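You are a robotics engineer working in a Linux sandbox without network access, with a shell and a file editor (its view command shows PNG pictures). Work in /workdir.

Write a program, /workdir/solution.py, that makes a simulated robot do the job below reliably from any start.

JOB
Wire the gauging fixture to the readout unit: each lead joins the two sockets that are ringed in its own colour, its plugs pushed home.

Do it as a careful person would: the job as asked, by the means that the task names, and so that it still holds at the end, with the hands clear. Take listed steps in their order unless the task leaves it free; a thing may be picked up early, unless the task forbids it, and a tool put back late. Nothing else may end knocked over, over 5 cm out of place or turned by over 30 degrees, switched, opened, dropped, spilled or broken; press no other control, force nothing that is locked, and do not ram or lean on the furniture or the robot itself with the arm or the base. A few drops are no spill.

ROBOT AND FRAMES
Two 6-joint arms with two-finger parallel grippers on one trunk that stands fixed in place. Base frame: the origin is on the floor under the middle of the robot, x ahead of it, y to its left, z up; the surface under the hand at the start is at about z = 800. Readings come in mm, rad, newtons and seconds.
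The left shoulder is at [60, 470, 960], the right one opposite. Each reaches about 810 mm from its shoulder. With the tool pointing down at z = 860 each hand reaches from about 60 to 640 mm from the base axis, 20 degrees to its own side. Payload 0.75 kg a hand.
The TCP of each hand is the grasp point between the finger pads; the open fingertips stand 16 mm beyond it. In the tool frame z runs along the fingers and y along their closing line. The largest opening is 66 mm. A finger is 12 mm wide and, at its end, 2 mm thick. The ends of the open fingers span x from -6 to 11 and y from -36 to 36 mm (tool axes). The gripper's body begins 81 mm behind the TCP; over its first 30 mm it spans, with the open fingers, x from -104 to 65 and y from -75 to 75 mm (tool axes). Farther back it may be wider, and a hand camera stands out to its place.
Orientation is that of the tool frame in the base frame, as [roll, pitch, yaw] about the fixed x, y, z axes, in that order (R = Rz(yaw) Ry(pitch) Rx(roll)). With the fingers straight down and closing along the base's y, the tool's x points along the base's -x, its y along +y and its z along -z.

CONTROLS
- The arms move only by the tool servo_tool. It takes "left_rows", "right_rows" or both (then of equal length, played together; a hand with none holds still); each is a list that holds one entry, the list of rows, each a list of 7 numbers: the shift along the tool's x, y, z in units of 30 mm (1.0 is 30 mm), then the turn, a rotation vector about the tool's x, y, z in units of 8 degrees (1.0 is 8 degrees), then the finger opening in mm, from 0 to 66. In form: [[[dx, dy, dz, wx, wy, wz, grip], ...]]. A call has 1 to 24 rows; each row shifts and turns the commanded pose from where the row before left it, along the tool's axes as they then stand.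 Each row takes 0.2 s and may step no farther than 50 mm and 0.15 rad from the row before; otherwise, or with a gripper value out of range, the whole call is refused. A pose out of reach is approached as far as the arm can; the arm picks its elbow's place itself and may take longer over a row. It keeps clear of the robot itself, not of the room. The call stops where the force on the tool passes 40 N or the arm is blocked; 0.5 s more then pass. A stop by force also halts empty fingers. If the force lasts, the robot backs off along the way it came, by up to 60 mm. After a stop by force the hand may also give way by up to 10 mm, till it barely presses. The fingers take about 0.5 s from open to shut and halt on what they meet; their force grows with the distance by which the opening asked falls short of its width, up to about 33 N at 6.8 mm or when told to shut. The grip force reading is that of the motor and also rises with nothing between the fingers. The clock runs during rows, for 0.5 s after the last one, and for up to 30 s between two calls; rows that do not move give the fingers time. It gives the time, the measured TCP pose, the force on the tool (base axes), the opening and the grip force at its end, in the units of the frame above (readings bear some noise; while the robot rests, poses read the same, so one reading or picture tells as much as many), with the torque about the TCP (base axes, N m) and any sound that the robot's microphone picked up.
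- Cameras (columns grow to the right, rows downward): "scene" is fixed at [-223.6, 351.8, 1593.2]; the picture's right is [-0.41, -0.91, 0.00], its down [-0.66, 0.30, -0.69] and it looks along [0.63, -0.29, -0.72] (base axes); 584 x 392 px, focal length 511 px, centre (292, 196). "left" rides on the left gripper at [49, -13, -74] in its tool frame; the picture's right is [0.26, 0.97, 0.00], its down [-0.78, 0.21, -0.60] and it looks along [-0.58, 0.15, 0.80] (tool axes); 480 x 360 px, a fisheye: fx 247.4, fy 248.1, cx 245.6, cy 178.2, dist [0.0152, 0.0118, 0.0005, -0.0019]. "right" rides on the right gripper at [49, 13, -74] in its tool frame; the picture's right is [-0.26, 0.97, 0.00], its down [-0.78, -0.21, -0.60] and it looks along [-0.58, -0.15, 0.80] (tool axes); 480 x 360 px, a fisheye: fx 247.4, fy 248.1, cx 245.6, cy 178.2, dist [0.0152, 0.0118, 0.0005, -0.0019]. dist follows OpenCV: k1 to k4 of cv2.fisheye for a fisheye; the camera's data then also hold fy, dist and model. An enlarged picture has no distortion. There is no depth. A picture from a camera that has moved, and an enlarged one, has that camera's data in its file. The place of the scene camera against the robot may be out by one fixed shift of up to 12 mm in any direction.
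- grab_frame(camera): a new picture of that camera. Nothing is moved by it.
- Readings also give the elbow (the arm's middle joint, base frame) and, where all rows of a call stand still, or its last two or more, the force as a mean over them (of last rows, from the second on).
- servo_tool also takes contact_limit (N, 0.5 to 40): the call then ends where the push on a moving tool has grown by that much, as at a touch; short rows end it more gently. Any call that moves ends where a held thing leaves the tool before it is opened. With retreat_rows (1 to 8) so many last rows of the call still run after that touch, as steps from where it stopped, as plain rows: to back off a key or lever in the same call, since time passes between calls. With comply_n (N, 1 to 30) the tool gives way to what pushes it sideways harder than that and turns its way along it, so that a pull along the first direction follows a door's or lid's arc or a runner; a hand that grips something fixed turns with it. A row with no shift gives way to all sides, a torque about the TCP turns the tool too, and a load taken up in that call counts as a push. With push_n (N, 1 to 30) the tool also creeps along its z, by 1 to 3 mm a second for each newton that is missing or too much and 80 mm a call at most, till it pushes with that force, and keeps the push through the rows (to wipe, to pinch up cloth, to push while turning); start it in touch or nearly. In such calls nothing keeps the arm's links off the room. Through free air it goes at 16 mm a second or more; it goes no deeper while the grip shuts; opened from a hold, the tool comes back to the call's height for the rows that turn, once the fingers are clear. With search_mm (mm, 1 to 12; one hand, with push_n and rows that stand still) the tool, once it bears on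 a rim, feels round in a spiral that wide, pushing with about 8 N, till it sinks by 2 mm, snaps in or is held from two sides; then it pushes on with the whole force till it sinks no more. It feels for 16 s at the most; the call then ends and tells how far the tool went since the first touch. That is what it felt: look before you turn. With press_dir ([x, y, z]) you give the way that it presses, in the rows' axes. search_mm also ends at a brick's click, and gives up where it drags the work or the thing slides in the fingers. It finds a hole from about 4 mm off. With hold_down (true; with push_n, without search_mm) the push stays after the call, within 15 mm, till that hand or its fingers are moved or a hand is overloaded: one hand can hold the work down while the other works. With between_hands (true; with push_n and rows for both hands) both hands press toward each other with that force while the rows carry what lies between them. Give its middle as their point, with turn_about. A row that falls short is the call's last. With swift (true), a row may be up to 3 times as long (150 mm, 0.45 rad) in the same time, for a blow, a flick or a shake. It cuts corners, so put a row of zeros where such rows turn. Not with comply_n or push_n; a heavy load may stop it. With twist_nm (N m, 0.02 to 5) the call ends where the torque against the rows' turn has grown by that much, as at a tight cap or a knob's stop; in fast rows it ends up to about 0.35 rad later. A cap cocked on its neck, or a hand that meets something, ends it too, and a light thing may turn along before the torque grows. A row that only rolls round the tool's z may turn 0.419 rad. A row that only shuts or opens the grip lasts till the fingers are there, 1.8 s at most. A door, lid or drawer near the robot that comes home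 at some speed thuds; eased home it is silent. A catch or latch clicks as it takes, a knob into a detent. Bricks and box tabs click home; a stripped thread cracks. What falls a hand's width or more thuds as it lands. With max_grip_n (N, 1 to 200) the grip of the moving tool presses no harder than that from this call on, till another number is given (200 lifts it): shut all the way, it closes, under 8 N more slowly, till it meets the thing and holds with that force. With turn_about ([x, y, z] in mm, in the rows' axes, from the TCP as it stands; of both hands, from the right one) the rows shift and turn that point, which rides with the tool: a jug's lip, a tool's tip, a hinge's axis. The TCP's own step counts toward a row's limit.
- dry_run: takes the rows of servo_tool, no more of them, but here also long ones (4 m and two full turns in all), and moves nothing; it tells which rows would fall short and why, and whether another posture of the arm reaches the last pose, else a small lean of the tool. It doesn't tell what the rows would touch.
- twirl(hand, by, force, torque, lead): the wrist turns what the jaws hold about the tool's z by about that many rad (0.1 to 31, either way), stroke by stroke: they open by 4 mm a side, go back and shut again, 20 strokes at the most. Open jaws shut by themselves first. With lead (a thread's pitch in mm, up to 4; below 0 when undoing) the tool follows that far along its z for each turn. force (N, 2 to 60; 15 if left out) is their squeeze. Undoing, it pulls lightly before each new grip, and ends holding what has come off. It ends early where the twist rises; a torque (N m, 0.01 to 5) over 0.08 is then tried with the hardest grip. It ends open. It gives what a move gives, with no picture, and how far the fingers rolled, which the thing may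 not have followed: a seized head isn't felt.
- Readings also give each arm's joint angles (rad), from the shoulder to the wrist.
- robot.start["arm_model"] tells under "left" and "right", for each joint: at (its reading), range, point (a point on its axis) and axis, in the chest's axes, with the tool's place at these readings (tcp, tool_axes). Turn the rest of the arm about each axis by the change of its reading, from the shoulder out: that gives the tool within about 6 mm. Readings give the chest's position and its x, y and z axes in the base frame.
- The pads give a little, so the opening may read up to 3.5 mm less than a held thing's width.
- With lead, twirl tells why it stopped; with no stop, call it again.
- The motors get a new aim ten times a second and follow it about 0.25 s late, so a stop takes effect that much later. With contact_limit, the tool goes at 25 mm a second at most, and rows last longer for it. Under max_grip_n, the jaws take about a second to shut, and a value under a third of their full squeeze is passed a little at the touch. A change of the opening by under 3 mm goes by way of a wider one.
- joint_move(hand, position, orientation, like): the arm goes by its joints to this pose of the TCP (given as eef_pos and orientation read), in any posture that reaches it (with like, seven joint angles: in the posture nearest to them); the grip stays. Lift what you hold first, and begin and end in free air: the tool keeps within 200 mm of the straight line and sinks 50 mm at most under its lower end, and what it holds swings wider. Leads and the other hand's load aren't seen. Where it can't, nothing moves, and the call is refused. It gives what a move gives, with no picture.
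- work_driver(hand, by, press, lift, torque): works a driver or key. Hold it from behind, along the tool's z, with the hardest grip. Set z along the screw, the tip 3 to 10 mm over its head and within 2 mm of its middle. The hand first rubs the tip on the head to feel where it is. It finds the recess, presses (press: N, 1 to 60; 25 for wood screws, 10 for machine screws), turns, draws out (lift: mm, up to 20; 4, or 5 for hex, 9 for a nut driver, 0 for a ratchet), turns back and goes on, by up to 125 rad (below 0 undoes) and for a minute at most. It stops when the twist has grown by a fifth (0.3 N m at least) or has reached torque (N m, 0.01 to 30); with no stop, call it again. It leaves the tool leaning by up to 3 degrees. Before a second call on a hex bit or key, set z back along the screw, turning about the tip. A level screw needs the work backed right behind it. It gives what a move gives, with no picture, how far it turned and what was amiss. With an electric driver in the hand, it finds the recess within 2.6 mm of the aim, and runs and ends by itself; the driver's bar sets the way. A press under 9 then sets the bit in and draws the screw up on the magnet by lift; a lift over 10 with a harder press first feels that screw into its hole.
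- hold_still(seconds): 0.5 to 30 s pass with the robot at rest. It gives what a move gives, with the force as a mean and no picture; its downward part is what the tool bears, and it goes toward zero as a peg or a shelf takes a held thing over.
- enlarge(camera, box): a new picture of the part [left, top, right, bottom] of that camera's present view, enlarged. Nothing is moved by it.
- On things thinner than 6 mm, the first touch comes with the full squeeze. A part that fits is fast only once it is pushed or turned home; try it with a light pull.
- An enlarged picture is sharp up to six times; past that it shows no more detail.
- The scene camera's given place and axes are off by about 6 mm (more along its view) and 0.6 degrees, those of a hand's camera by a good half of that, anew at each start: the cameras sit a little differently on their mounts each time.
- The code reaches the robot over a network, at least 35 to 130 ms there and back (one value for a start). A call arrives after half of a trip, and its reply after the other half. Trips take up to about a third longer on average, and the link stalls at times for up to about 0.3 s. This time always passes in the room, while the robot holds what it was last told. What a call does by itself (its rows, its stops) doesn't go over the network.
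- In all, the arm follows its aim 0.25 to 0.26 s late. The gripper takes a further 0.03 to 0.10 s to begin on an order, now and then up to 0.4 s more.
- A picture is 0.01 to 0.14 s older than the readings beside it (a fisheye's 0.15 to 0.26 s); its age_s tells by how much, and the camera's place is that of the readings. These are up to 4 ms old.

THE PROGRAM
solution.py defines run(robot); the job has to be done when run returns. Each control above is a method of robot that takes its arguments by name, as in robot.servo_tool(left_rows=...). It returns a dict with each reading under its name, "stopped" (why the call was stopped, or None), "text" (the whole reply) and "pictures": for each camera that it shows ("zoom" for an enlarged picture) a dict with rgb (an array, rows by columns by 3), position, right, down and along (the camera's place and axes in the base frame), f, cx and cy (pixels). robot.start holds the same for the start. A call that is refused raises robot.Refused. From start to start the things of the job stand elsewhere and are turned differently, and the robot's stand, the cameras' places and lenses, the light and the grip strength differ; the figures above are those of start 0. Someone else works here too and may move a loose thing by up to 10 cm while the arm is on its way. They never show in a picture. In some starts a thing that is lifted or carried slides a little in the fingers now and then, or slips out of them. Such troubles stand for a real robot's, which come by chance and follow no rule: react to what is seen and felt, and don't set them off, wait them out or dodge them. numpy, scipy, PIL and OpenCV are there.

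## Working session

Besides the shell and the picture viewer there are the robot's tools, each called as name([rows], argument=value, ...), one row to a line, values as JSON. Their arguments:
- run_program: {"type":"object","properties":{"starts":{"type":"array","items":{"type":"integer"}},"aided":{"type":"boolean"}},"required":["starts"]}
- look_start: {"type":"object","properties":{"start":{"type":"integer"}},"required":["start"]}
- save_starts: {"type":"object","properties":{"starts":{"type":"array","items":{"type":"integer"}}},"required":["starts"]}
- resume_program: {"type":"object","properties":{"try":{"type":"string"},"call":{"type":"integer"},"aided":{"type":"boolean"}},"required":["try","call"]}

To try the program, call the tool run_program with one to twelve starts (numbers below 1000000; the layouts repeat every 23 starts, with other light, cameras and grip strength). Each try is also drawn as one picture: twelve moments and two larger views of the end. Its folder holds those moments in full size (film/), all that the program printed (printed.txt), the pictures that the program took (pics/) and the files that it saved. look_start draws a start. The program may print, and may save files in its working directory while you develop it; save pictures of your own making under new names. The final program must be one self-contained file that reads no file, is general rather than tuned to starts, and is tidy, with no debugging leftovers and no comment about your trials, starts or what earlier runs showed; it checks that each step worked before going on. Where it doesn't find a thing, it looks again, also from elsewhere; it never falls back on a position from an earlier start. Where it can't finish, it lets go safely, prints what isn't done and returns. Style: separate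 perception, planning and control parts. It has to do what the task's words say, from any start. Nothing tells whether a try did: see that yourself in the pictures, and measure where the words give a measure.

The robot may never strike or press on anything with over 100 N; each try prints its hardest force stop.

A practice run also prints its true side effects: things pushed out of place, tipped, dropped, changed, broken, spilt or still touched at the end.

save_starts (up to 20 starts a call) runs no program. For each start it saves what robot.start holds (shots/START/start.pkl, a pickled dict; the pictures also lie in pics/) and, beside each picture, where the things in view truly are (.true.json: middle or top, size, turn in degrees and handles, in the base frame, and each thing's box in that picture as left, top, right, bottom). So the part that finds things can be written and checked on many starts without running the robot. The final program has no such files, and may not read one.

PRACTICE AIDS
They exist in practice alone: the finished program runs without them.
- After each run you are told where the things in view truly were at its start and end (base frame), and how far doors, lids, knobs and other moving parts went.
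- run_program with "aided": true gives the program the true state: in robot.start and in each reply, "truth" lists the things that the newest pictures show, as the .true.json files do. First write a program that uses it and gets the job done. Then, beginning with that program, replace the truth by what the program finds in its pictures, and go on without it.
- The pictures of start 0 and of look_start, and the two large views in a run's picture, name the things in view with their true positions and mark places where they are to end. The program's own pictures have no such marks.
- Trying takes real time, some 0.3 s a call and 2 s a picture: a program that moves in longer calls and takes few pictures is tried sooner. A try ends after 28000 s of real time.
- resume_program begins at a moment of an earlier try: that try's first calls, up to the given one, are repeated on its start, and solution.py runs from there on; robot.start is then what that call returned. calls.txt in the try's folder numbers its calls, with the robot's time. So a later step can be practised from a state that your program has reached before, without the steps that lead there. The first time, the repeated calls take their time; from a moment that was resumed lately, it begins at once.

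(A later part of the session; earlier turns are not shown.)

```bash
cd /workdir; cat src/20_picture.py src/22_sockets.py
```

```text
# ======================================================================================
# Perception
# ======================================================================================

HUES = {"red": 3.0, "yellow": 50.0, "green": 132.0, "blue": 215.0}
PLUG_CONTRAST = {"red": 0.3, "yellow": 0.15, "green": 0.12, "blue": 0.2}


def stated_pose(shot):
    """The camera's pose as the robot states it."""
    axes = np.array([shot["right"], shot["down"], shot["along"]]).T
    return frame(Rotation.from_matrix(axes).as_matrix(), shot["position"])


class Picture:
    """One picture with its lens and the best known pose of its camera."""

    def __init__(self, shot, pose, hand=None, joints=None):
        self.image = cv2.GaussianBlur(np.asarray(shot["rgb"], np.float32), (0, 0), 0.7)
        self.size = np.array(self.image.shape[1::-1])
        self.focal = np.array([shot["f"], shot.get("fy", shot["f"])], float)
        self.centre = np.array([shot["cx"], shot["cy"]], float) - 0.5
        self.dist = np.array(shot["dist"]) if shot.get("model") == "fisheye" else None
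        self.shot, self.pose, self.hand, self.joints = shot, pose, hand, joints
        self.clear = np.ones(self.image.shape[:2], np.float32)
        self.brightness = self.image.max(-1)
        red, green, blue = np.moveaxis(self.image, -1, 0)
        self.chroma = {"red": red - green, "yellow": np.minimum(red, green) - blue,
                       "green": green - (red + blue) / 2, "blue": blue - green}
        self.glare = 1.5 * np.maximum(np.minimum(red, green) - 215, 0)

    def paint(self, colour, glare=True):
        """How much of the colour each pixel shows; in strong light, yellow burns out to white."""
        return self.chroma[colour] + self.glare * (glare and colour == "yellow")

    def tint(self, colour, glare=True):
        """The same, in light and shade alike."""
        return self.paint(colour, glare) / (self.brightness + 40)

    @property
    def eye(self):
        return self.pose[:3, 3]

    def _bend(self, angle):
        return np.polyval(np.r_[self.dist[::-1], 1.0], angle * angle)

    def project(self, points):
        """Pixels of points; those behind the camera land far outside of the picture."""
        local = (points - self.eye) @ self.pose[:3, :3]
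        if self.dist is None:
            flat = local[..., :2] / np.maximum(local[..., 2:], 1e-3)
        else:
            radius = np.hypot(local[..., 0], local[..., 1]) + 1e-9
            angle = np.arctan2(radius, local[..., 2])
            stretch = np.where(angle < 1.15, angle * self._bend(angle), 50.0)
            flat = local[..., :2] * (stretch / radius)[..., None]
        return self.centre + self.focal * flat

    def rays(self, pixels):
        """Unit vectors through pixels, in the camera's axes."""
        flat = (pixels - self.centre) / self.focal
        if self.dist is not None:
            radius = norm(flat)[..., None] + 1e-12
            angle = radius
            for _ in range(8):
                angle = radius / self._bend(angle)
            flat = flat * np.tan(np.minimum(angle, 1.5)) / radius
        return unit(np.concatenate([flat, np.ones_like(flat[..., :1])], -1))

    def on_plane(self, pixels, height):
        rays = self.rays(pixels) @ self.pose[:3, :3].T
        return self.eye + rays * ((height - self.eye[2]) / np.minimum(rays[..., 2:], -1e-3))

    def inside(self, pixels, margin=0):
        return np.all((pixels >= margin) & (pixels <= self.size - 1 - margin), -1)

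    def hide_fingers(self, tool, width):
        """Marks the pixels that the fingers cover as not clear."""
        for side in (-1, 1):
            corners = apply(tool, finger_corners(width, side))
            for near, far in zip(corners, corners[1:]):
                pixels = np.clip(self.project(np.linspace(near, far, 4)), -3000, 3000)
                cv2.fillConvexPoly(self.clear, cv2.convexHull(pixels.reshape(-1, 2).astype(int)), 0)

    def box_around(self, point, radius):
        """The square part of the picture that shows a point with its surroundings."""
        half = int(np.clip(self.focal[0] * radius / norm(point - self.eye), 30, 170))
        middle = np.clip(self.project(point), half, self.size - half).astype(int)
        return [int(value) for value in np.r_[middle - half, middle + half]]

    def read(self, pixels, image=None):
        """The picture's values (or those of an image made from it) at pixels; 0 outside."""
        image = self.image if image is None else image
        flat = np.clip(pixels, -9, 9999).reshape(-1, 2).astype(np.float32)
        padded = np.pad(flat, ((0, -len(flat) % 1024), (0, 0))).reshape(-1, 1024, 2)
        values = cv2.remap(image, padded, None, cv2.INTER_LINEAR)
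        return values.reshape(-1, *image.shape[2:])[:len(flat)].reshape(
            pixels.shape[:-1] + image.shape[2:])

    def sample(self, points, image=None):
        return self.read(self.project(points), image)


def hue_and_saturation(rgb):
    hsv = cv2.cvtColor(np.asarray(rgb, np.float32).reshape(-1, 1, 3), cv2.COLOR_RGB2HSV)
    hsv = hsv.reshape(np.shape(rgb))
    return hsv[..., 0], hsv[..., 1]


def hue_gap(hue, colour):
    return np.abs((hue - HUES[colour] + 180) % 360 - 180)


def peaks(score, least, window):
    """Indices of the local maxima of a map, the highest first."""
    score = score.astype(np.float32)
    top = (score >= cv2.dilate(score, np.ones((window, window)))) & (score > least)
    return np.argwhere(top)[np.argsort(-score[top])]


def peak_offset(values, index):
    """The sub-sample place of the maximum at `index` in each row of values."""
    rows, index = np.arange(len(values)), np.clip(index, 1, values.shape[1] - 2)
    before, at, after = (values[rows, index + k] for k in (-1, 0, 1))
    return index + np.clip(0.5 * (after - before) / np.maximum(2 * at - before - after, 1e-6), -1, 1)


# ---------------------------------------------------------------- sockets

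def face_directions(device, count):
    """Unit vectors all round, in the face that holds the device's sockets."""
    turn = np.arange(count) * 2 * np.pi / count
    across = np.cross(device.inward, device.row)
    return np.outer(np.cos(turn), device.row) + np.outer(np.sin(turn), across)


def ring_likeness(picture, device, centres):
    """How much each place looks like a dark hole in an even ring, and that ring's colour."""
    around = face_directions(device, 10)
    ring = picture.sample(centres[..., None, :] + 9.5 * around)
    outer = picture.sample(centres[..., None, :] + 16.5 * around)
    colour = np.median(ring, -2)
    spread = np.median(norm(ring - colour[..., None, :]), -1)
    contrast = np.percentile(norm(outer - ring), 30, -1)
    bright = colour.max(-1)
    dark = 1 - picture.sample(centres).max(-1) / (bright + 1)
    likeness = np.clip(dark / 0.35, 0, 1) * contrast / (contrast + 2 * spread + 15)
    return likeness * (bright > 60), colour


def socket_is_empty(picture, device, colour):
    """Tells whether a socket's hole shows."""
    places = device.socket(colour) + np.r_[np.zeros((1, 3)), 1.5 * face_directions(device, 6)]
    return ring_likeness(picture, device, places)[0].max() > 0.45


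def name_colours(samples):
    """Gives the four colours to four rings; also tells the worst misfit in degrees of hue."""
    hue, saturation = hue_and_saturation(samples)
    cost = np.array([hue_gap(hue, c) for c in COLOURS]).T * np.minimum(saturation / 0.2, 1)[:, None]
    rows, columns = linear_sum_assignment(cost ** 2)
    if np.sort(saturation)[1] < 0.1:
        return None, np.inf
    return tuple(COLOURS[c] for c in columns), cost[rows, columns].max()


def looks_like_its_kind(picture, device):
    """The readout has a dark display beside its rings, where the fixture is plain."""
    beside = np.outer(np.arange(0, 28, 2), UP if device.kind == "readout" else level(device.yaw))
    midway = (device.sockets[1:] + device.sockets[:-1]) / 2
    strips = np.median(picture.sample(midway + beside[:, None], picture.brightness), 1)
    return (strips.min() < 0.78 * strips[0]) == (device.kind == "readout")


def find_device(picture, kind, table_z):
    """Searches a picture for a row of four differently ringed sockets at the device's height."""
    height = table_z + SOCKET_HEIGHT[kind]
    xs, ys = np.arange(280, 700, 2.0), picture.eye[1] + np.arange(-330, 330, 2.0)
    places = grid(xs, ys, [height]).reshape(len(xs), len(ys), 3)
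    likeness, colour = ring_likeness(picture, Device(kind, places[0, 0], 0.0), places)
    found = tuple(peaks(likeness, 0.15, 7)[:40].T)
    places, likeness, colour = places[found], likeness[found], colour[found]
    best, best_score = None, 1.0
    for first, last in itertools.permutations(range(len(places)), 2):
        span = places[last] - places[first]
        if abs(norm(span) / (3 * SOCKET_PITCH) - 1) > 0.2 or unit(span)[1] < 0.7:
            continue
        gaps = norm(np.linspace(places[first], places[last], 4)[:, None] - places)
        row = gaps.argmin(1)
        if gaps.min(1).max() > 6 or likeness[row].sum() < best_score:
            continue
        colours, misfit = name_colours(colour[row])
        device = Device(kind, places[row].mean(0), np.arctan2(-span[0], span[1]), colours)
        if misfit < 35 and looks_like_its_kind(picture, device):
            best, best_score = device, likeness[row].sum()
    return best


def track_row(picture, device, reach):
    """The device, shifted within its face and scaled about the camera to fit its rings."""
    across = np.cross(device.inward, device.row)
    steps = np.arange(-reach, reach + 1, 1.5)
    trials = grid(steps, steps, np.arange(-2, 3) * reach / 400, np.arange(-2, 3) * reach / 600)
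    along = (np.arange(4) - 1.5) * SOCKET_PITCH
    centres = (device.middle
               + (trials[:, :1] + (1 + trials[:, 2:3]) * along)[..., None] * device.row
               + (trials[:, 1:2] + trials[:, 3:] * along)[..., None] * across)
    steps = np.arange(-reach - 12, reach + 12.1, 1.0), np.arange(-reach - 75, reach + 75.1, 1.0)
    plane = grid(*steps).reshape(len(steps[0]), -1, 2)
    likeness, _ = ring_likeness(picture, device, device.middle + plane @ [across, device.row])
    cells = (centres - device.middle) @ np.array([device.row, across]).T - plane[0, 0, ::-1]
    scores = picture.read(cells, likeness.astype(np.float32))
    best = scores.sum(1).argmax()
    return centres[best], scores[best]


def measure_ring(picture, device, centre, colour, reach=3.0):
    """Fits a circle to the rim of the ring near `centre`: its middle and its covariance."""
    around = face_directions(device, 60)
    step = 0.25
    radii = np.arange(RING_RADIUS - reach - 2.5, RING_RADIUS + reach + 2.6, step)
    pixels = picture.project(centre + radii[:, None] * around[:, None])
    profile = picture.read(pixels)
    slope = norm(profile[:, 4:] - profile[:, :-4])
    radii = radii[2:-2]
    hue, saturation = hue_and_saturation(profile[:, np.maximum(np.arange(len(radii)) - 4, 0)])
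    pale = (saturation < 0.15) & (profile[:, :-4].max(-1) > 170)
    slope *= ((hue_gap(hue, colour) < 35) | pale) & picture.inside(pixels, 3).all(1)[:, None]
    flat = around @ np.array([around[0], around[15]]).T

    shifts = grid(*[np.arange(-reach, reach + 0.1, 0.5)] * 2)
    index = np.rint((RING_RADIUS + shifts @ flat.T - radii[0]) / step).astype(int)
    votes = np.minimum(slope, 30)[np.arange(60), np.clip(index, 0, len(radii) - 1)]
    shift = shifts[votes.sum(1).argmax()]

    near = np.abs(radii - (RING_RADIUS + flat @ shift)[:, None]) < 1.3
    index = (slope * near).argmax(1)
    edges = (radii[0] + step * peak_offset(slope, index))[:, None] * flat
    clear = slope[np.arange(60), index] > 8
    fit, weight = np.r_[shift, RING_RADIUS], clear * 1.0
    for _ in range(6):
        offsets = edges - fit[:2]
        misfit = norm(offsets) - fit[2]
        weight = clear / (1 + (misfit / 0.3) ** 2) ** 2
        design = np.c_[unit(offsets), np.ones(60)]
        normal = design.T @ (design * weight[:, None]) + np.diag([0.01, 0.01, 3.0])
        fit += np.linalg.solve(normal, design.T @ (weight * misfit) + [0, 0, 3 * (RING_RADIUS - fit[2])])
    if weight.sum() < 20 or abs(fit[2] - RING_RADIUS) > 0.8:
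        return None
    spread = np.sqrt(np.linalg.eigvalsh(np.linalg.inv(normal)[:2, :2])[-1])
    return centre + fit[0] * around[0] + fit[1] * around[15], spread


def sight_rings(picture, device, reach):
    """The rings that a picture shows: each one's number, ray from the camera and weight."""
    if (device.middle - picture.eye) @ device.inward < 0.12 * norm(device.middle - picture.eye):
        return []
    centres, scores = device.sockets, np.ones(4)
    if reach > 3:
        centres, scores = track_row(picture, device, reach)
        if np.sort(scores)[-2] < 0.2:
            return []
    sightings = []
    for number, (centre, colour) in enumerate(zip(centres, device.colours)):
        ring = measure_ring(picture, device, centre, colour)
        if ring is not None:
            ray = unit(ring[0] - picture.eye) @ picture.pose[:3, :3]
            sightings.append((number, ray, min(1.0, 0.25 / ring[1])))
    return sightings
```

```bash
cd /workdir; cat src/24_plugs.py src/30_calibration.py
```

```text
# ---------------------------------------------------------------- plugs

def plug_points(eye, face, axis, along, radius, turn):
    """Points on plugs; `turn` runs round each plug from the side that faces the eye."""
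    face, axis = face[..., None, :], axis[..., None, :]
    side = unit(np.cross(axis, eye - face))
    near = np.cross(side, axis)
    out = np.cos(turn)[:, None] * near + np.sin(turn)[:, None] * side
    return face + along[:, None] * axis + radius[:, None] * out


def plug_likeness(picture, colour, face, axis):
    """Scores plug poses by the parts in line: pin, metal band, barrel, black boot and cable."""
    tint, pure = (picture.tint(colour, glare) / PLUG_CONTRAST[colour] for glare in (True, False))
    layers = np.dstack([tint, picture.brightness, picture.clear, pure])

    def look(along, radius, degrees):
        pattern = grid(along, radius, np.radians(degrees)).T
        return np.moveaxis(picture.sample(plug_points(picture.eye, face, axis, *pattern), layers), -1, 0)

    def lowest(values, share):
        return np.sort(values, -1)[..., :max(1, round(share * values.shape[-1]))].mean(-1)

    def passes(value, needed):
        return np.tanh(np.maximum(value, 0) / needed)

    barrel = look([-11, -15, -19, -24], [PLUG_RADIUS], [-45, 0, 45])
    flanks = look([-12, -17, -23], [PLUG_RADIUS + 2.5], [-90, 90])
    band = look([-7, -4.5], [PLUG_RADIUS], [-30, 0, 30])
    shoulders = look([-31, -34], [7.0], [-90, 90])
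    boot = look([-30, -32, -34], [3.0], [-25, 25])
    cable = look([-41], [-4, -2, 0, 2, 4], [90])
    pin = look([3, 5], [2.5], [-20, 20])

    inner = (lowest(barrel[0], 0.4) + barrel[0].mean(-1)) / 2
    likeness = passes(inner - lowest(flanks[0], 0.85), 0.7) * passes(inner - band[3].mean(-1), 0.8)
    likeness *= passes(inner - lowest(shoulders[0], 0.75), 0.5) * passes(inner - pin[3].mean(-1), 0.4)
    black = lowest(boot[1], 0.7) + 5
    likeness *= passes(1 - black / (barrel[1].mean(-1) + 1), 0.4)
    likeness *= passes(1 - black / (shoulders[1].max(-1) + 1), 0.2)
    likeness *= passes(band[1].mean(-1) / black - 0.6, 0.8)
    hidden = cable[2].mean(-1) < 0.5
    likeness *= np.where(hidden, 0.85, 0.6 + 0.4 * passes(cable[0].max(-1) - boot[0].mean(-1), 0.6))
    return likeness * (np.concatenate([barrel[2], band[2], boot[2]], -1).mean(-1) > 0.85)


def outline_marks(eye, plug, held):
    """Marks on the borders of a plug's parts that show well from the eye.

    Each is: along, radius, turn (degrees), a step along and a step outward that lead into the
    part, and whether that part is the black boot. Fingers shade a held plug's flanks.
    """
    ahead = (eye - plug.face) @ plug.axis
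    rim = np.degrees(np.arccos(PLUG_RADIUS / norm(np.cross(eye - plug.face, plug.axis))))
    arc = np.arange(-60, 61, 15)
    flanks = [-1.2, -9.6] if held else [-1.2, *np.arange(-23.5, -10, 2.2)]
    marks = [(s, PLUG_RADIUS, d, 0, -1, 0) for s in flanks for d in (-rim, rim)]
    marks += [(-25.4, 5.9, d, 0.7, -0.7, 0) for d in (-rim, rim)]
    marks += [(-0.35, 6.1, d, -0.7, -0.7, 0) for d in (-rim, rim)]
    marks += [(s, 4 + 0.17 * (s - BARREL_END), d, 0, -1, 1) for s in (-28, -31, -34) for d in (-rim, rim)]
    marks += [(0, 5.7, d, -1, 0, 0) for d in (arc[1:-1] if ahead < 0 else (-135, -120, 120, 135))]
    marks += [(COLLAR_END, 6.6, d, 1, 0, 0) for d in arc]
    marks += [(BAND_END, 6.6, d, -1, 0, 0) for d in arc]
    marks += [(BARREL_END, 5.3 if ahead > BARREL_END else 4.0, d, 1, 0, 0) for d in arc[1:-1]]
    marks += [(BOOT_END, 2.3 if ahead > BOOT_END else 2.0, d, -1, 0, 0) for d in (-25, 0, 25)]
    return np.array(marks, float).T


def outline_pixels(picture, plug, marks, inward=0):
    along, radius = marks[0] + inward * marks[3], marks[1] + inward * marks[4]
    return picture.project(plug_points(picture.eye, plug.face, plug.axis, along, radius, np.radians(marks[2])))


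def outline_edges(picture, plug, marks, reach):
    """The edges near a plug's outline: pixels, inward normals, pixels per mm, validity."""
    edge = outline_pixels(picture, plug, marks)
    normals = unit(outline_pixels(picture, plug, marks, 1) - edge)
    scale = picture.focal[0] / norm(plug.face - picture.eye)
    span = max(reach * scale, 1.5) + 1.5
    steps = np.linspace(-span, span, 2 * int(2 * span) + 1)
    pixels = edge[:, None] + steps[:, None] * normals[:, None]
    profile = np.where(marks[5][:, None], -0.6 * picture.read(pixels, picture.brightness),
                       picture.read(pixels, picture.paint(plug.colour)))
    rise = profile[:, 4:] - profile[:, :-4]
    index = (rise * (1 - 0.4 * (steps[2:-2] / span) ** 2)).argmax(1)
    offset = steps[2] + peak_offset(rise, index) * (steps[1] - steps[0])
    valid = (rise.max(1) > 6) & (index > 0) & (index < rise.shape[1] - 1) & picture.inside(edge, span)
    return edge + offset[:, None] * normals, normals, scale, valid


def fit_plug(picture, start, expected, up, spreads, held=False):
    """Fits a plug's outline to a picture, beginning at `start`.

    `spreads` tell how far it may be from `expected`: along its axis, sideways and toward `up`
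    (mm), and turned sideways and upward (rad). The score is the share of edges that fit.
    """
    side = unit(np.cross(up, expected.axis))
    basis = np.array([expected.axis, side, np.cross(expected.axis, side)])
    middle, spreads = BARREL_END / 2, np.array(spreads, float)

    def plug_of(values):
        axis = unit(expected.axis + np.tan(values[3:]) @ basis[1:])
        return Plug(start.colour, expected.at(middle) + values[:3] @ basis - middle * axis, axis)

    def misfits(values):
        return ((outline_pixels(picture, plug_of(values), marks) - edges) * normals).sum(1)

    turned = basis @ start.axis
    values = np.r_[basis @ (start.at(middle) - expected.at(middle)), np.arctan2(turned[1:], turned[0])]
    for reach in (1.6, 1.2, 0.8, 0.5):
        marks = outline_marks(picture.eye, plug_of(values), held)
        edges, normals, scale, valid = outline_edges(picture, plug_of(values), marks, reach)
        noise = 0.3 + 0.07 * scale
        for _ in range(3):
            base = misfits(values)
            slopes = np.array([(misfits(values + step) - base) * 1e3 for step in np.eye(5) * 1e-3]).T
            weights = valid / (1 + (base / (0.4 + 0.4 * reach * scale)) ** 2) ** 2 / noise ** 2
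            normal = slopes.T @ (slopes * weights[:, None]) + np.diag(spreads ** -2)
            values = values - np.linalg.solve(normal, slopes.T @ (weights * base) + values / spreads ** 2)
    plug = plug_of(values)
    plug.score = float(np.mean(valid & (np.abs(misfits(values)) < 0.5 + 0.25 * scale)))
    return plug


def find_lying_plugs(picture, table_z, colours=COLOURS):
    """The plugs that a picture shows lying on the table, the surest first."""
    height = table_z + PLUG_RADIUS
    xs, ys = (picture.eye[k] + np.arange(-330, 330, 1.5) for k in (0, 1))
    places = grid(xs, ys, [height]).reshape(len(xs), len(ys), 3)
    pixels = picture.project(places)
    seen = picture.read(pixels, picture.clear) * (norm(places - picture.eye) < 1.8 * (picture.eye[2] - height))
    trials = grid(*[np.arange(-3, 3.1, 1.5)] * 2, np.radians(np.arange(0, 360, 10)))
    axes = level(trials[:, 2])
    small, large = (cv2.getStructuringElement(cv2.MORPH_ELLIPSE, (n, n)) for n in (5, 15))
    plugs = []
    for colour in colours:
        tint = picture.read(pixels, picture.tint(colour))
        blobs = cv2.morphologyEx(tint, cv2.MORPH_OPEN, small) - cv2.morphologyEx(tint, cv2.MORPH_OPEN, large)
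        blobs = cv2.GaussianBlur(blobs * seen, (0, 0), 3)
        for row, column in peaks(blobs, 0.15 * PLUG_CONTRAST[colour], 7)[:14]:
            faces = places[row, column] + trials * [1, 1, 0] + 17.5 * axes
            likeness = plug_likeness(picture, colour, faces, axes)
            if likeness.max() < 0.12:
                continue
            guess = Plug(colour, faces[likeness.argmax()], axes[likeness.argmax()])
            plug = fit_plug(picture, guess, guess, UP, [5, 5, 0.4, 0.3, 0.02])
            barrel = grid([-13, -22], [PLUG_RADIUS], np.radians([-50, -25, 0, 25, 50])).T
            hue = hue_and_saturation(picture.sample(plug_points(picture.eye, plug.face, plug.axis, *barrel)).mean(0))[0]
            plug.score *= np.sqrt(plug_likeness(picture, colour, plug.face, plug.axis))
            if plug.score > 0.3 and hue_gap(hue, colour) < 30:
                plugs.append(plug)
    plugs.sort(key=lambda plug: -plug.score)
    return [plug for k, plug in enumerate(plugs)
            if all(norm(plug.at(-17) - other.at(-17)) > 10 for other in plugs[:k])]


def find_held_plug(picture, tool, expected):
    """The plug between the fingers, in the tool frame; it may have slid or swung there."""
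    trials = grid(np.arange(-12, 12.1, 2), [-2, 0, 2], np.radians(np.arange(-32, 33, 8)))
    best = expected
    for slide, rise, swing in trials[np.argsort(norm(trials * [1, 1.5, 15]))]:
        axis = rot([0, swing, 0]) @ unit(expected.axis * [1, 0, 1])
        middle = expected.at(BARREL_END / 2) * [1, 0, 1] - rise * UP
        start = Plug(expected.colour, middle + (slide - BARREL_END / 2) * axis, axis).moved(tool)
        plug = fit_plug(picture, start, start, -tool[:3, 2], [5, 2, 4, 0.05, 0.3], held=True)
        if best is expected or plug.score > best.score:
            best = plug.moved(inverse(tool))
        if best.score > 0.8:
            break
    return best


def find_socketed_plug(picture, device, colour):
    """The plug of that colour as it fits best in line with its socket."""
    home = Plug(colour, device.socket(colour), device.inward)
    starts = [Plug(colour, home.at(-gap), home.axis) for gap in np.arange(0, 10, 1.5)]
    plugs = [fit_plug(picture, start, start, picture.eye - home.face, [5, 1.5, 0.3, 0.05, 0.02])
             for start in starts]
    return max(plugs, key=lambda plug: plug.score)


# ---------------------------------------------------------------- fingers

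def sight_fingers(picture, width):
    """Finds the fingers' outline in a picture whose pose is given in the tool frame.

    Gives points on the fingers and, for each, the normal of the plane of sight that holds it.
    """
    points, ahead, outward = [], [], []
    for side in (-1, 1):
        corners = finger_corners(width, side)[:2].reshape(-1, 3)
        pixels = picture.project(corners)
        hull = cv2.convexHull(pixels.astype(np.float32), returnPoints=False)[:, 0]
        for a, b in zip(hull, np.roll(hull, -1)):
            line = corners[b] - corners[a]
            if min(a, b) < 4 and norm(line) > 5:
                normal = unit(pixels[b] - pixels[a]) @ [[0, -1], [1, 0]]
                for share in np.linspace(0.08, 0.92, 14):
                    if (corners[a] + share * line)[2] > -8:
                        points.append(corners[a] + share * line)
                        ahead.append(points[-1] + unit(line))
                        outward.append(normal * np.sign(normal @ (pixels[a] - pixels.mean(0))))
    points, ahead, outward = np.array(points), np.array(ahead), np.array(outward)
    light = np.log(picture.image[..., 1] + 20)

    shift = np.zeros(3)
    for step, count in ((1.5, 8), (0.5, 3)):
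        steps = np.arange(-count, count + 1) * step
        shifts = shift + grid(steps, steps, steps * 1.4) @ picture.pose[:3, :3].T
        pixels = picture.project(points + shifts[:, None])
        gap = outward * step * 5
        rise = picture.read(pixels + gap, light) - picture.read(pixels - gap, light)
        shift = shifts[(np.clip(rise, -0.5, 0.6) * picture.inside(pixels, 9)).sum(1).argmax()]

    pixels, steps = picture.project(points + shift), np.arange(-6, 6.1, 0.5)
    profile = picture.read(pixels[:, None] + steps[:, None] * outward[:, None])[..., 1]
    rise = profile[:, 4:] - profile[:, :-4]
    found = (rise.max(1) > 15) & picture.inside(pixels, 8)
    edges = pixels + (steps[2] + 0.5 * peak_offset(rise, rise.argmax(1)))[:, None] * outward
    along = edges + picture.project(ahead + shift) - pixels
    return points[found], unit(np.cross(picture.rays(edges), picture.rays(along)))[found]


# ======================================================================================
# Calibration
# ======================================================================================

class Calibration:
    """Joint offsets, camera mounts, table height and the devices' places, fitted to sightings.

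    A sighting is a ray from a hand camera to the middle of a ring or to a finger's edge.
    """

    ARM_SPREAD = np.r_[np.radians([1, 1, 1, 3, 3, 3]), [5.0] * 3, np.radians([0.4] * 3)]
    DEVICE_SPREAD = np.array([60.0, 60.0, 1.0, 0.2])
    TABLE_SPREAD = 3.0

    def __init__(self, start):
        self.chains = {hand: Chain(start, hand) for hand in HANDS}
        self.stated_mounts = {
            hand: inverse(read_pose(start, hand)) @ stated_pose(start["pictures"][hand])
            for hand in HANDS}
        self.values = {"left": np.zeros(12), "right": np.zeros(12), "table": np.zeros(1)}
        self.spreads = {"left": self.ARM_SPREAD, "right": self.ARM_SPREAD,
                        "table": np.array([self.TABLE_SPREAD])}
        self.first_seen, self.ring_sightings, self.finger_sightings = {}, [], {}

    @property
    def table_z(self):
        return TABLE_Z + self.values["table"][0]

    def offsets(self, hand):
        return self.values[hand][:6]

    def mount(self, hand):
        values = self.values[hand]
        return self.stated_mounts[hand] @ frame(rot(values[9:]), values[6:9])

    def tool_pose(self, hand, joints):
        return self.chains[hand].pose(joints + self.offsets(hand))

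    def camera_pose(self, hand, joints):
        return self.tool_pose(hand, joints) @ self.mount(hand)

    def path_through(self, hand, joints, poses):
        """The joint angles that take the tool through poses, beginning near the given ones."""
        path = [joints + self.offsets(hand)]
        for pose in poses:
            path.append(self.chains[hand].solve(pose, path[-1])[0])
        return [q - self.offsets(hand) for q in path[1:]]

    def device(self, kind):
        first, values = self.first_seen[kind], self.values[kind]
        middle = first.middle + values[:3]
        middle[2] = self.table_z + SOCKET_HEIGHT[kind] + values[2]
        return Device(kind, middle, first.yaw + values[3], first.colours)

    def add_device(self, device):
        self.first_seen[device.kind] = device
        self.values[device.kind], self.spreads[device.kind] = np.zeros(4), self.DEVICE_SPREAD

    def add_rings(self, picture, kind, sightings):
        if len(sightings) >= 2:
            numbers, rays, weights = map(np.array, zip(*sightings))
            self.ring_sightings.append((picture.hand, picture.joints, kind, numbers, rays, weights))

    def learn(self, pictures, kind, opening):
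        """Fits to one hand's pictures of a device; tells how many of them agree with the fit."""
        hand, others = pictures[0].hand, self.ring_sightings
        blend = dict(pictures[0].shot, rgb=np.mean([picture.shot["rgb"] for picture in pictures], 0))
        self.finger_sightings[hand] = sight_fingers(Picture(blend, self.stated_mounts[hand]), opening)
        for reach in (None, 8, 3):
            self.ring_sightings = list(others)
            for picture in pictures:
                picture.pose = self.camera_pose(hand, picture.joints)
                device = self.device(kind) if reach else find_device(picture, kind, self.table_z)
                if device and device.colours == self.first_seen[kind].colours:
                    self.add_rings(picture, kind, sight_rings(picture, device, reach or 12))
            misfit = self.fit()
        return len(self.ring_sightings) - len(others) if misfit < 1.5 else 0

    def _misfits(self):
        """All misfits, in units of their expected size."""
        misfits = []
        sockets = {kind: self.device(kind).sockets for kind in self.first_seen}
        for hand, joints, kind, numbers, rays, weights in self.ring_sightings:
            local = apply(inverse(self.camera_pose(hand, joints)), sockets[kind][numbers])
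            expected = 0.25 / norm(local) + 0.001
            misfits.append(((unit(local) - rays) * (weights / expected)[:, None]).ravel())
        for hand, (points, normals) in self.finger_sightings.items():
            local = apply(inverse(self.mount(hand)), points)
            misfits.append((local * normals).sum(1) / 0.3)
        return np.concatenate(misfits)

    def fit(self):
        """Refits all values and updates nothing else; returns the typical misfit."""
        names = list(self.values)
        spreads = np.concatenate([self.spreads[name] for name in names])
        cuts = np.cumsum([len(self.values[name]) for name in names])[:-1]

        def misfits(scaled):
            self.values = dict(zip(names, np.split(scaled * spreads, cuts)))
            return self._misfits()

        scaled = np.concatenate([self.values[name] for name in names]) / spreads
        for scale in (30.0, 6.0, 2.0):
            base = misfits(scaled)
            slopes = np.array([(misfits(scaled + 1e-3 * step) - base) / 1e-3
                               for step in np.eye(len(scaled))]).T
            step = np.zeros(len(scaled))
            for _ in range(6):
                weights = 1 / (1 + ((base + slopes @ step) / scale) ** 2) if step.any() else 1.0
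                weighted = slopes.T * weights
                step = np.linalg.solve(weighted @ slopes + np.eye(len(scaled)), -weighted @ base - scaled)
            scaled = scaled + step
        return float(np.sqrt(np.mean(np.minimum(misfits(scaled) ** 2, 25))))


def read_pose(reply, hand):
    turn = Rotation.from_euler("xyz", reply[hand + "_orientation"]).as_matrix()
    return frame(turn, reply[hand + "_eef_pos"])
```

```bash
cd /workdir; cat src/40_planning.py
```

```text
# ======================================================================================
# Planning
# ======================================================================================

OWN_HAND = {"readout": "right", "fixture": "left"}
HOVER = 45.0
MAX_OPENING, RELEASE = 66.0, 22.0
INSPECTION_VIEWS = {"readout": ((0, 72), (25, 55), (-25, 55)), "fixture": ((0, 35), (-30, 35), (30, 35))}


def between(start, goal, step, turn_step):
    """Evenly spaced poses on the straight way to a goal, which is the last of them."""
    shift, turn = goal[:3, 3] - start[:3, 3], rotvec(goal[:3, :3] @ start[:3, :3].T)
    count = max(1, int(np.ceil(max(norm(shift) / step, norm(turn) / turn_step))))
    return [frame(rot(turn * share) @ start[:3, :3], start[:3, 3] + shift * share)
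            for share in np.arange(1, count + 1) / count]


def subdivide(chain, start, goal, step, turn_step):
    """Joint angles on the way to a goal, such that the tool's steps stay within the limits."""
    count = 1
    while True:
        path = np.linspace(start, goal, count + 1)
        poses = [chain.pose(q) for q in path]
        steps = [inverse(a) @ b for a, b in zip(poses, poses[1:])]
        excess = max(max(norm(s[:3, 3]) / step, norm(rotvec(s[:3, :3])) / turn_step) for s in steps)
        if excess <= 1:
            return path[1:]
        count = int(np.ceil(count * excess))


def hand_axes(axis, up, lean):
    """The tool's axes for holding a plug from the side `up`, leaning back over its cable."""
    up = unit(up - (up @ axis) * axis)
    x, z = axis * np.cos(lean) + up * np.sin(lean), axis * np.sin(lean) - up * np.cos(lean)
    return np.array([x, np.cross(z, x), z]).T


def grasp_pose(plug, lean, roll, opening, table_z):
    """The tool's pose with the fingertips beside the plug's barrel, just over the table."""
    axis = unit(plug.axis * [1, 1, 0])
    axes = hand_axes(axis, rot(axis * roll) @ UP, lean)
    tips = np.concatenate([finger_corners(opening, side)[0] for side in (-1, 1)]) @ axes.T
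    up = rot(axis * roll) @ UP
    position = plug.at(GRIP_AT) - tips.mean(0) - 3.0 * up
    return frame(axes, position + up * max(table_z + 1.0 - (position + tips)[:, 2].min(), 0) / up[2])


def plugging_pose(held, inward, socket, up, gap):
    """The tool's pose that has the held plug's face `gap` before the socket, the hand toward `up`."""
    axes = hand_axes(inward, up, 0) @ hand_axes(held.axis, -UP, 0).T
    return frame(axes, socket - gap * inward - axes @ held.face)


def stand_off(held):
    """The gap before a socket at which the camera sees its ring well."""
    return max(30.0, 46 + (CAMERA_PLACE - held.face) @ held.axis)


def viewing_pose(target, heading, elevation, distance, roll):
    """The tool's pose that has the camera look at a target from that side, past the fingertips."""
    back = level(heading) * np.cos(elevation) + UP * np.sin(elevation)
    top = rot(back * roll) @ np.cross(back, level(heading + np.pi / 2))
    axes = hand_axes(top, back, VIEW_ANGLE)
    return frame(axes, target + distance * back - axes @ CAMERA_PLACE)


@dataclass
class Grasp:
    hand: str
    pose: np.ndarray
    opening: float

    @property
    def hover(self):
        """The pose from which the camera sees the whole plug, beyond the fingertips."""
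        return self.pose @ frame(np.eye(3), [-13, 0, -58])


class Planner:
    """Chooses postures and routes that are in easy reach and keep the hand clear of things."""

    LOW = np.array([-0.6, -1.2, 0.5, -2.8, 0.3, -2.85])
    HIGH = np.array([1.9, 1.1, 2.8, 2.8, 1.95, 2.85])
    PARKED = np.array([-0.1, -0.3, 1.8, 0.0, 1.6, 0.0])

    def __init__(self, calibration):
        self.calibration = calibration
        self.plugged = set()

    def boxes(self):
        """The obstacles: for each the transform into its frame and its two corners."""
        for kind in self.calibration.first_seen:
            device = self.calibration.device(kind)
            local = inverse(frame(rot(UP * device.yaw), device.middle))
            for low, high in DEVICE_BOXES[kind]:
                yield local, np.array(low), np.array(high)
            for colour in device.colours:
                if (kind, colour) in self.plugged:
                    ends = apply(local, [device.socket(colour), device.socket(colour) - 55 * device.inward])
                    yield local, ends.min(0) - PLUG_RADIUS, ends.max(0) + PLUG_RADIUS

    def clearance(self, poses, opening):
        """The least distance between the hand and the obstacles."""
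        return self.distance(np.concatenate([apply(pose, hand_points(opening)) for pose in poses]))

    def distance(self, points):
        least = np.inf
        for local, low, high in self.boxes():
            outside = np.abs(apply(local, points) - (low + high) / 2) - (high - low) / 2
            least = min(least, (norm(np.maximum(outside, 0)) + np.minimum(outside.max(1), 0)).min())
        return least

    def height(self, poses, opening):
        """The least height of the hand over the table."""
        return min(apply(pose, hand_points(opening))[:, 2].min() for pose in poses) - self.calibration.table_z

    def posture(self, hand, pose):
        """The joint angles for a pose, or None where they leave the comfortable range."""
        joints = self.calibration.chains[hand].posture(pose)
        if joints is None:
            return None
        joints = joints - self.calibration.offsets(hand)
        return joints if np.all((joints > self.LOW) & (joints < self.HIGH)) else None

    def route(self, hand, start, goal, opening, margin):
        """Joint angles that lead up as far as needed, across and down to the goal's angles."""
        calibration = self.calibration
        ends = [calibration.tool_pose(hand, q) for q in (start, goal)]
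        for height in min(end[2, 3] for end in ends) + np.arange(0, 260, 20):
            tops = [shifted(end, UP * max(height - end[2, 3], 0)) for end in ends]
            rise, fall = (calibration.path_through(hand, q, between(end, top, 30, 1))
                          for q, end, top in zip((start, goal), ends, tops))
            count = int(max(norm(tops[1] - tops[0])[:3].max() / 30, np.abs(fall[-1] - rise[-1]).max() / 0.12)) + 1
            across = np.linspace(rise[-1], fall[-1], count + 1)
            poses = [calibration.tool_pose(hand, q) for q in across]
            if min(self.clearance(poses, opening), self.height(poses, opening)) >= margin:
                break
        return [q for q in [*rise[:-1], *across, *fall[-2::-1], goal]]

    def calibration_views(self, hand, start, device, count):
        """Postures that show the device's rings with the wrist turned in many ways."""
        elevations = (35, 50) if device.kind == "readout" else (50, 70, 85)
        headings = np.arange(140, 221, 20) if device.kind == "readout" else np.arange(0, 360, 30)
        views = []
        for heading, elevation, roll in np.radians(grid(headings, elevations, np.arange(0, 360, 30))):
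            pose = viewing_pose(device.middle, heading + device.yaw, elevation, 210, roll)
            if abs(pose[:3, 1] @ device.row) > 0.6 and self.height([pose], 66) > 60:
                joints = self.posture(hand, pose)
                if joints is not None and self.clearance([pose], 66) > 45:
                    views.append(joints)
        chosen = [start]
        while views and len(chosen) <= count:
            spread = norm((np.array(views)[:, None] - chosen) * [2, 2, 2, 1, 2, 0.7]).min(1)
            chosen.append(views.pop(spread.argmax()))
        tour = [chosen.pop(0)]
        while chosen:
            tour.append(chosen.pop(np.abs(np.array(chosen) - tour[-1]).max(1).argmin()))
        return tour[1:]

    def view(self, hand, target, headings, elevation, distance):
        """The first posture that looks at a target from one of the headings with room to spare."""
        for lift, heading, roll in itertools.product((0, 30, 60), headings, (0, np.pi)):
            pose = viewing_pose(target, heading, elevation, distance + lift, roll)
            if min(self.clearance([pose], MAX_OPENING), self.height([pose], MAX_OPENING)) > 20:
                joints = self.posture(hand, pose)
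                if joints is not None:
                    return joints
        return None

    def grasps(self, hand, plug, usual):
        """The ways to pick up a lying plug, the most suitable first."""
        ways = grid([30, 22, 14, 6, 38], [0, 6, -6, 12, -12, 18, -18], sorted({usual, min(usual, 18.0)}))
        costs = np.abs(ways[:, 0] - 28) / 10 + (ways[:, 1] / 8) ** 2 + (usual - ways[:, 2]) / 4
        for lean, roll, opening in ways[np.argsort(costs, kind="stable")]:
            pose = grasp_pose(plug, np.radians(lean), np.radians(roll), opening, self.calibration.table_z)
            grasp = Grasp(hand, pose, opening)
            poses = [pose, grasp.hover, shifted(pose, HOVER * UP)]
            if self.clearance(poses, opening) > 3 and all(self.posture(hand, p) is not None for p in poses):
                yield grasp

    def plugging_side(self, hand, held, kind):
        """The best side of the socket for the hand to be on, or None if none will do."""
        device = self.calibration.device(kind)
        if kind == "readout":
            turns = np.radians([0, 15, -15, 30, -30])
            sides = [rot(device.inward * turn) @ UP for turn in turns]
        else:
            turns = np.radians(np.arange(0, 180, 12))
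            sides = level(device.yaw + np.sign(self.calibration.chains[hand].shoulder[1]) * (np.pi / 2 + turns))
            turns = turns - np.radians(24)
        best, least = None, np.inf
        for turn, side in zip(turns, sides):
            poses = [plugging_pose(held, device.inward, device.socket(held.colour), side, gap)
                     for gap in (0, stand_off(held))]
            clearance = min(self.clearance(poses[:1], RELEASE), self.height(poses[:1], RELEASE))
            postures = [self.posture(hand, pose) for pose in poses] if clearance > 3 else [None]
            if all(joints is not None for joints in postures):
                wrist = postures[0][3:5]
                cost = abs(turn) + 4 * max(0.6 - wrist[1], 0) + max(abs(wrist[0]) - 1.6, 0) + max(8 - clearance, 0) / 8
                if cost < least:
                    best, least = side, cost
        return best

    def grasp_for(self, plug, kind, others, usual):
        """A grasp from which the plug can go straight into the device; failing that, any grasp."""
        fallback, opening = None, self.opening_for(plug, others, usual)
        for hand in sorted(HANDS, key=lambda hand: hand != OWN_HAND[kind]):
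            for grasp in itertools.islice(self.grasps(hand, plug, opening), 5):
                if self.plugging_side(hand, plug.moved(inverse(grasp.pose)), kind) is not None:
                    return grasp
                fallback = fallback or grasp
        return fallback

    def home_of_plugs(self, kind):
        """Where, and pointing which way, a plug lies handy for the device."""
        device = self.calibration.device(kind)
        outward = device.row * (1 if kind == "fixture" else -1)
        place = device.middle + 100 * outward - (120 if kind == "fixture" else 85) * level(device.yaw)
        return np.r_[place[:2], self.calibration.table_z + PLUG_RADIUS], outward

    def search_places(self, kind):
        """Places all along the bench to look for a plug, the likeliest first."""
        home, outward = self.home_of_plugs(kind)
        steps = grid([0], np.arange(-540, 100, 90)).tolist() + grid([120], np.arange(-470, 100, 130)).tolist()
        return [home + [ahead, 0, 0] + along * outward
                for ahead, along in sorted(steps, key=lambda step: abs(step[1] + 10) + 3 * step[0])]

    def is_loose(self, plug, eye):
        """Tells a plug on the bench from one in a socket and from the look of a device."""
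        middle = plug.at(GRIP_AT)
        for kind, colour in self.plugged:
            device = self.calibration.device(kind)
            socketed = device.socket(colour) + GRIP_AT * device.inward
            if colour == plug.colour and norm(np.cross(socketed - eye, unit(middle - eye))) < 20:
                return False
        return self.distance(np.linspace(middle, eye, 40)) > 0

    def opening_for(self, plug, others, usual):
        """An opening that lets the fingers pass between a plug and its neighbours."""
        own = plug.at(np.arange(-30, 0, 4))
        gaps = [norm(own[:, None] - other.at(np.arange(-30, 4, 4))).min() for other in others]
        return float(np.clip(round(min([gap for gap in gaps if gap > 8], default=99) - 2), 16, usual))

    def resting_poses(self, held, kind, others):
        """Poses of the tool that lay a held plug down at a free place."""
        home, outward = self.home_of_plugs(kind)
        for along, ahead in grid([0, -50, -100, 50], [0, 25, -25]):
            face = home + along * outward + [ahead, 0, 2]
            pose = plugging_pose(held, outward, face, UP, 0)
            pose = shifted(pose, UP * max(2 - self.height([pose], RELEASE), 0))
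            if all(norm(other.face - face) > 30 for other in others) and self.clearance([pose], RELEASE) > 4:
                yield pose
```

```bash
cd /workdir; cat src/50_control.py
```

```text
# ======================================================================================
# Control
# ======================================================================================

class Setback(Exception):
    """A step did not work."""


class Arm:
    """Moves one soft arm accurately and takes pictures with its camera.

    A joint comes to rest short of its command: it sags under weight and sticks by friction.
    Each command therefore leads by the expected lag, and by the spring of any force to exert.
    """

    ROW_SHIFT, ROW_TURN, ROW_COUNT = 30.0, np.radians(8), 24
    STIFFNESS = np.array([105, 215, 200, 48, 80, 10]) * 1e3
    FRICTION = np.array([3.5, 4.5, 7.5, 2.5, 1.5, 4.0]) * 1e-3
    FRICTION_PER_SAG = np.array([0, 0.46, 0, 0, 0, 0])
    ELBOW_WEIGHT, WRIST_WEIGHT, HAND_WEIGHT = 6.0, 2.8, 3.3
    FINE_JOINTS = ([3, 4], [2, 3, 4], [0, 3, 4], [0, 2, 3, 4], [0, 1, 2, 3, 4, 5])

    def __init__(self, rig, hand):
        self.rig, self.hand, self.chain = rig, hand, rig.calibration.chains[hand]
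        self.opening = self.width
        self.bias, self.spring = np.zeros(6), np.zeros(6)
        self.command, self.command_known = self.joints + self.lag(self.joints, 0), False

    @property
    def width(self):
        return self.rig.reply[self.hand + "_width"]

    @property
    def joints(self):
        rough = np.array(self.rig.reply[self.hand + "_joint angles"])[Chain.JOINTS]
        return self.chain.solve(read_pose(self.rig.reply, self.hand), rough)[0]

    @property
    def pose(self):
        return self.rig.calibration.tool_pose(self.hand, self.joints)

    def lag(self, joints, ways):
        """How far the command must lead joints that arrive going these ways (-1, 0 or 1)."""
        pose, axes, points = self.chain.links(joints)
        weights = ((self.ELBOW_WEIGHT, points[2], 2), (self.WRIST_WEIGHT, points[4], 3),
                   (self.HAND_WEIGHT, pose[:3, 3], 5))
        sag = sum(weight * np.cross(axes, place - points)[:, 2] * (np.arange(6) < bearers)
                  for weight, place, bearers in weights) / self.STIFFNESS
        return sag + self.bias + ways * (self.FRICTION + self.FRICTION_PER_SAG * np.abs(sag))

    def play(self, commands, step=45.0, rest=2, **options):
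        """Commands a series of joint angles; tells why it was stopped, if it was."""
        path = [self.command]
        for command in commands:
            path += list(subdivide(self.chain, path[-1], command, step, 0.14))
        path += [path[-1]] * rest
        poses = [self.chain.pose(q) for q in path]
        steps = [inverse(a) @ b for a, b in zip(poses, poses[1:])]
        rows = [[*(s[:3, 3] / self.ROW_SHIFT), *(rotvec(s[:3, :3]) / self.ROW_TURN), self.opening]
                for s in steps]
        for first in range(0, len(rows), self.ROW_COUNT):
            part = np.array(rows[first:first + self.ROW_COUNT])
            stopped = self.rig.call("servo_tool", **{self.hand + "_rows": [part.tolist()]}, **options)
            if stopped:
                self.command, self.command_known = self.joints + self.lag(self.joints, 0), False
                self.spring = np.zeros(6)
                return stopped
            self.command = path[first + len(part)]
        return None

    def follow(self, path, step=45.0, force=None, **options):
        """Follows a path of joint angles, freely or exerting a force on what the tool touches."""
        before = last = self.joints
        lead, ways, commands = self.command - self.spring - before, np.zeros(6), []
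        self.spring = np.zeros(6)
        if force is not None:
            self.spring = self.chain.jacobian(path[-1])[1][:3].T @ force / self.STIFFNESS
        for joints in path:
            moves = np.abs(joints - last) > 1e-3
            ways, last = np.where(moves, np.sign(joints - last), ways), np.where(moves, joints, last)
            commands.append(joints + np.where(ways, self.lag(joints, ways), lead) + self.spring)
        stopped = self.play(commands, step, **options)
        if not stopped and force is None:
            trust = np.clip(np.abs(path[-1] - before) / 0.01, 0, 1) * 0.5
            self.bias = np.clip(self.bias + trust * (path[-1] - self.joints), -0.04, 0.04)
        return stopped

    def through(self, poses, step=25.0, **options):
        return self.follow(self.rig.calibration.path_through(self.hand, self.joints, poses), step, **options)

    def glide(self, goal, step=25.0, **options):
        """Goes along a straight line."""
        return self.through(between(self.pose, goal, 20.0, 0.1), step, **options)

    def anchor(self):
        """Makes the robot's command the same as the one reckoned with here, in free air."""
        if not self.command_known:
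            pose = self.chain.pose(self.command)
            self.command_known = not self.rig.call(
                "joint_move", hand=self.hand, position=pose[:3, 3].tolist(),
                orientation=Rotation.from_matrix(pose[:3, :3]).as_euler("xyz").tolist(),
                like=np.insert(self.command, 2, 0).tolist())

    def travel(self, goal, opening=None, step=45.0, margin=25.0):
        """Goes round the obstacles to the given joint angles."""
        if goal is None:
            raise Setback("a place is out of reach")
        self.opening = self.opening if opening is None else opening
        room = max(self.opening, round(self.width))
        stopped = self.follow(self.rig.planner.route(self.hand, self.joints, goal, room, margin), step)
        if stopped:
            raise Setback(f"a move was stopped: {stopped}")
        self.anchor()

    def settle(self, goal, point, weights, tolerance=1.0, tries=4, force=None):
        """Brings a point of the tool to its goal, with the joints that stick least.

        `weights` is a matrix that scales the point's error by how much each direction matters.
        """
        for attempt in range(tries + 1):
            pose, jacobian = self.pose, self.chain.jacobian(self.joints)[1]
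            error = np.r_[weights @ (apply(goal, point) - apply(pose, point)),
                          20 * rotvec(goal[:3, :3] @ pose[:3, :3].T)]
            if norm(error) <= tolerance or attempt == tries:
                return norm(error)
            lever = np.cross(jacobian[3:].T, pose[:3, :3] @ point).T
            slopes = np.vstack([weights @ (jacobian[:3] + lever), 20 * jacobian[3:]])
            for free in self.FINE_JOINTS:
                change = np.zeros(6)
                change[free] = np.linalg.lstsq(slopes[:, free], error, rcond=None)[0]
                if norm(slopes @ change - error) < 0.7 * tolerance:
                    break
            if self.follow([self.joints + change], force=force, rest=1):
                return np.inf

    def grip(self, opening):
        self.opening = float(opening)
        return self.play([], rest=3)

    def look(self, at=None, radius=None):
        """The camera's whole view, or an enlarged one of the surroundings of a point."""
        calibration = self.rig.calibration
        if at is None:
            reply = self.rig.robot.grab_frame(camera=self.hand)
        else:
            lens = Picture(self.rig.robot.start["pictures"][self.hand],
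                           calibration.camera_pose(self.hand, self.joints))
            reply = self.rig.robot.enlarge(camera=self.hand, box=lens.box_around(at, radius))
        shot = next(iter(reply["pictures"].values()))
        tool = stated_pose(shot) @ inverse(calibration.stated_mounts[self.hand])
        joints = self.chain.solve(tool, self.joints)[0]
        picture = Picture(shot, calibration.camera_pose(self.hand, joints), self.hand, joints)
        picture.hide_fingers(calibration.tool_pose(self.hand, joints), self.width)
        return picture

    def take(self, grasp, plug):
        """Goes down from over a plug, grips and lifts it; gives the plug in the tool frame."""
        self.opening = grasp.opening
        stopped = self.glide(shifted(grasp.pose, 12 * UP), rest=1) or self.glide(grasp.pose, rest=1)
        miss = self.settle(grasp.pose, FINGERTIP, np.diag([0.4, 0.4, 1]), tries=2)
        if stopped or miss > 3:
            raise Setback("the fingers did not get down beside the plug")
        held = plug.moved(inverse(self.pose))
        self.grip(0)
        if not self.holds_plug:
            raise Setback(f"the fingers closed to {self.width:.1f} mm, which is not a plug")
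        if self.glide(shifted(self.pose, HOVER * UP - 15 * plug.axis), rest=0) or not self.holds_plug:
            raise Setback("the plug slipped out as it was lifted")
        return held

    @property
    def holds_plug(self):
        return self.opening == 0 and 9.5 < self.width < 2 * PLUG_RADIUS + 0.3

    def let_go(self, back=40.0):
        """Opens the fingers and draws them back along their length."""
        if self.opening < RELEASE and self.width < RELEASE - 3:
            self.grip(RELEASE)
        way = unit(UP * 0.3 - self.pose[:3, 2])
        self.glide(shifted(self.pose, back * way), rest=0)


class Insertion:
    """Brings a held plug's pin into a socket by touch, and pushes the plug home."""

    FEEL_FORCE, PUSH_FORCES, PULL_FORCE = 7.0, (11.0, 15.0, 19.0, 23.0), 2.0

    def __init__(self, arm, held, socket, inward, side):
        self.arm, self.held, self.socket, self.inward, self.side = arm, held, socket, inward, side

    def pose(self, gap):
        return plugging_pose(self.held, self.inward, self.socket, self.side, gap)

    @property
    def gap(self):
        return (self.socket - apply(self.arm.pose, self.held.face)) @ self.inward

    def enter(self):
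        """Sets the pin on the socket and feels round in small circles till it sinks in."""
        arm, pin, force = self.arm, self.held.at(PIN_LENGTH), self.FEEL_FORCE * self.inward
        sideways = np.eye(3) - np.outer(self.inward, self.inward)
        if arm.glide(self.pose(PIN_LENGTH + 3.5)):
            return False
        arm.settle(self.pose(PIN_LENGTH + 2.5), pin, 0.3 * np.eye(3) + 0.7 * sideways, tries=2)
        touching, aim = self.pose(PIN_LENGTH), np.zeros(3)
        stopped = arm.glide(touching, 4, force=force, rest=1)
        for radius in (0, 2.0, 3.2):
            if stopped or self.gap < PIN_LENGTH - 1.6:
                break
            aim += 0.5 * sideways @ (apply(touching, pin) - apply(arm.pose, pin))
            turns = np.arange(9 if radius else 0) * np.pi / 4
            circle = [aim + radius * rot(turn * self.inward) @ self.side for turn in turns]
            stopped = arm.through([shifted(touching, shift) for shift in circle + [aim]], force=force, rest=1)
        return not stopped and self.gap < PIN_LENGTH - 1.0

    def push(self):
        """Pushes ever harder till the plug snaps home; tells whether it did."""
        arm = self.arm
        for force in self.PUSH_FORCES:
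            if arm.rig.heard("snap"):
                break
            goal = shifted(arm.pose, self.inward * max(self.gap, 0))
            if arm.glide(goal, 4, force=force * self.inward, rest=1) or self.gap > PIN_LENGTH - 2:
                break
        return arm.rig.heard("snap")

    def withstands_pull(self):
        before = self.gap
        self.arm.glide(self.arm.pose, force=-self.PULL_FORCE * self.inward, rest=1)
        return self.gap < before + 2.5 and not self.arm.rig.heard("pop")

    def withdraw(self):
        self.arm.glide(shifted(self.arm.pose, -12 * self.inward), 6, force=np.zeros(3), rest=0)


class Rig:
    """The robot with its latest readings, its calibration, its planner and its arms."""

    def __init__(self, robot):
        self.robot, self.reply, self.sounds = robot, robot.start, ""
        self.calibration = Calibration(robot.start)
        self.planner = Planner(self.calibration)
        self.arms = {hand: Arm(self, hand) for hand in HANDS}

    def call(self, control, **arguments):
        self.reply = getattr(self.robot, control)(**arguments)
        self.sounds += str(self.reply.get("heard", ""))
        return self.reply["stopped"]

    def heard(self, sound):
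        return sound in self.sounds

    def park(self, hand):
        arm = self.arms[hand]
        if np.abs(arm.joints - Planner.PARKED).max() > 0.15:
            arm.travel(Planner.PARKED, margin=60)

    def arm(self, hand):
        """One arm, with the other out of its way."""
        self.park(HANDS[1 - HANDS.index(hand)])
        return self.arms[hand]
```

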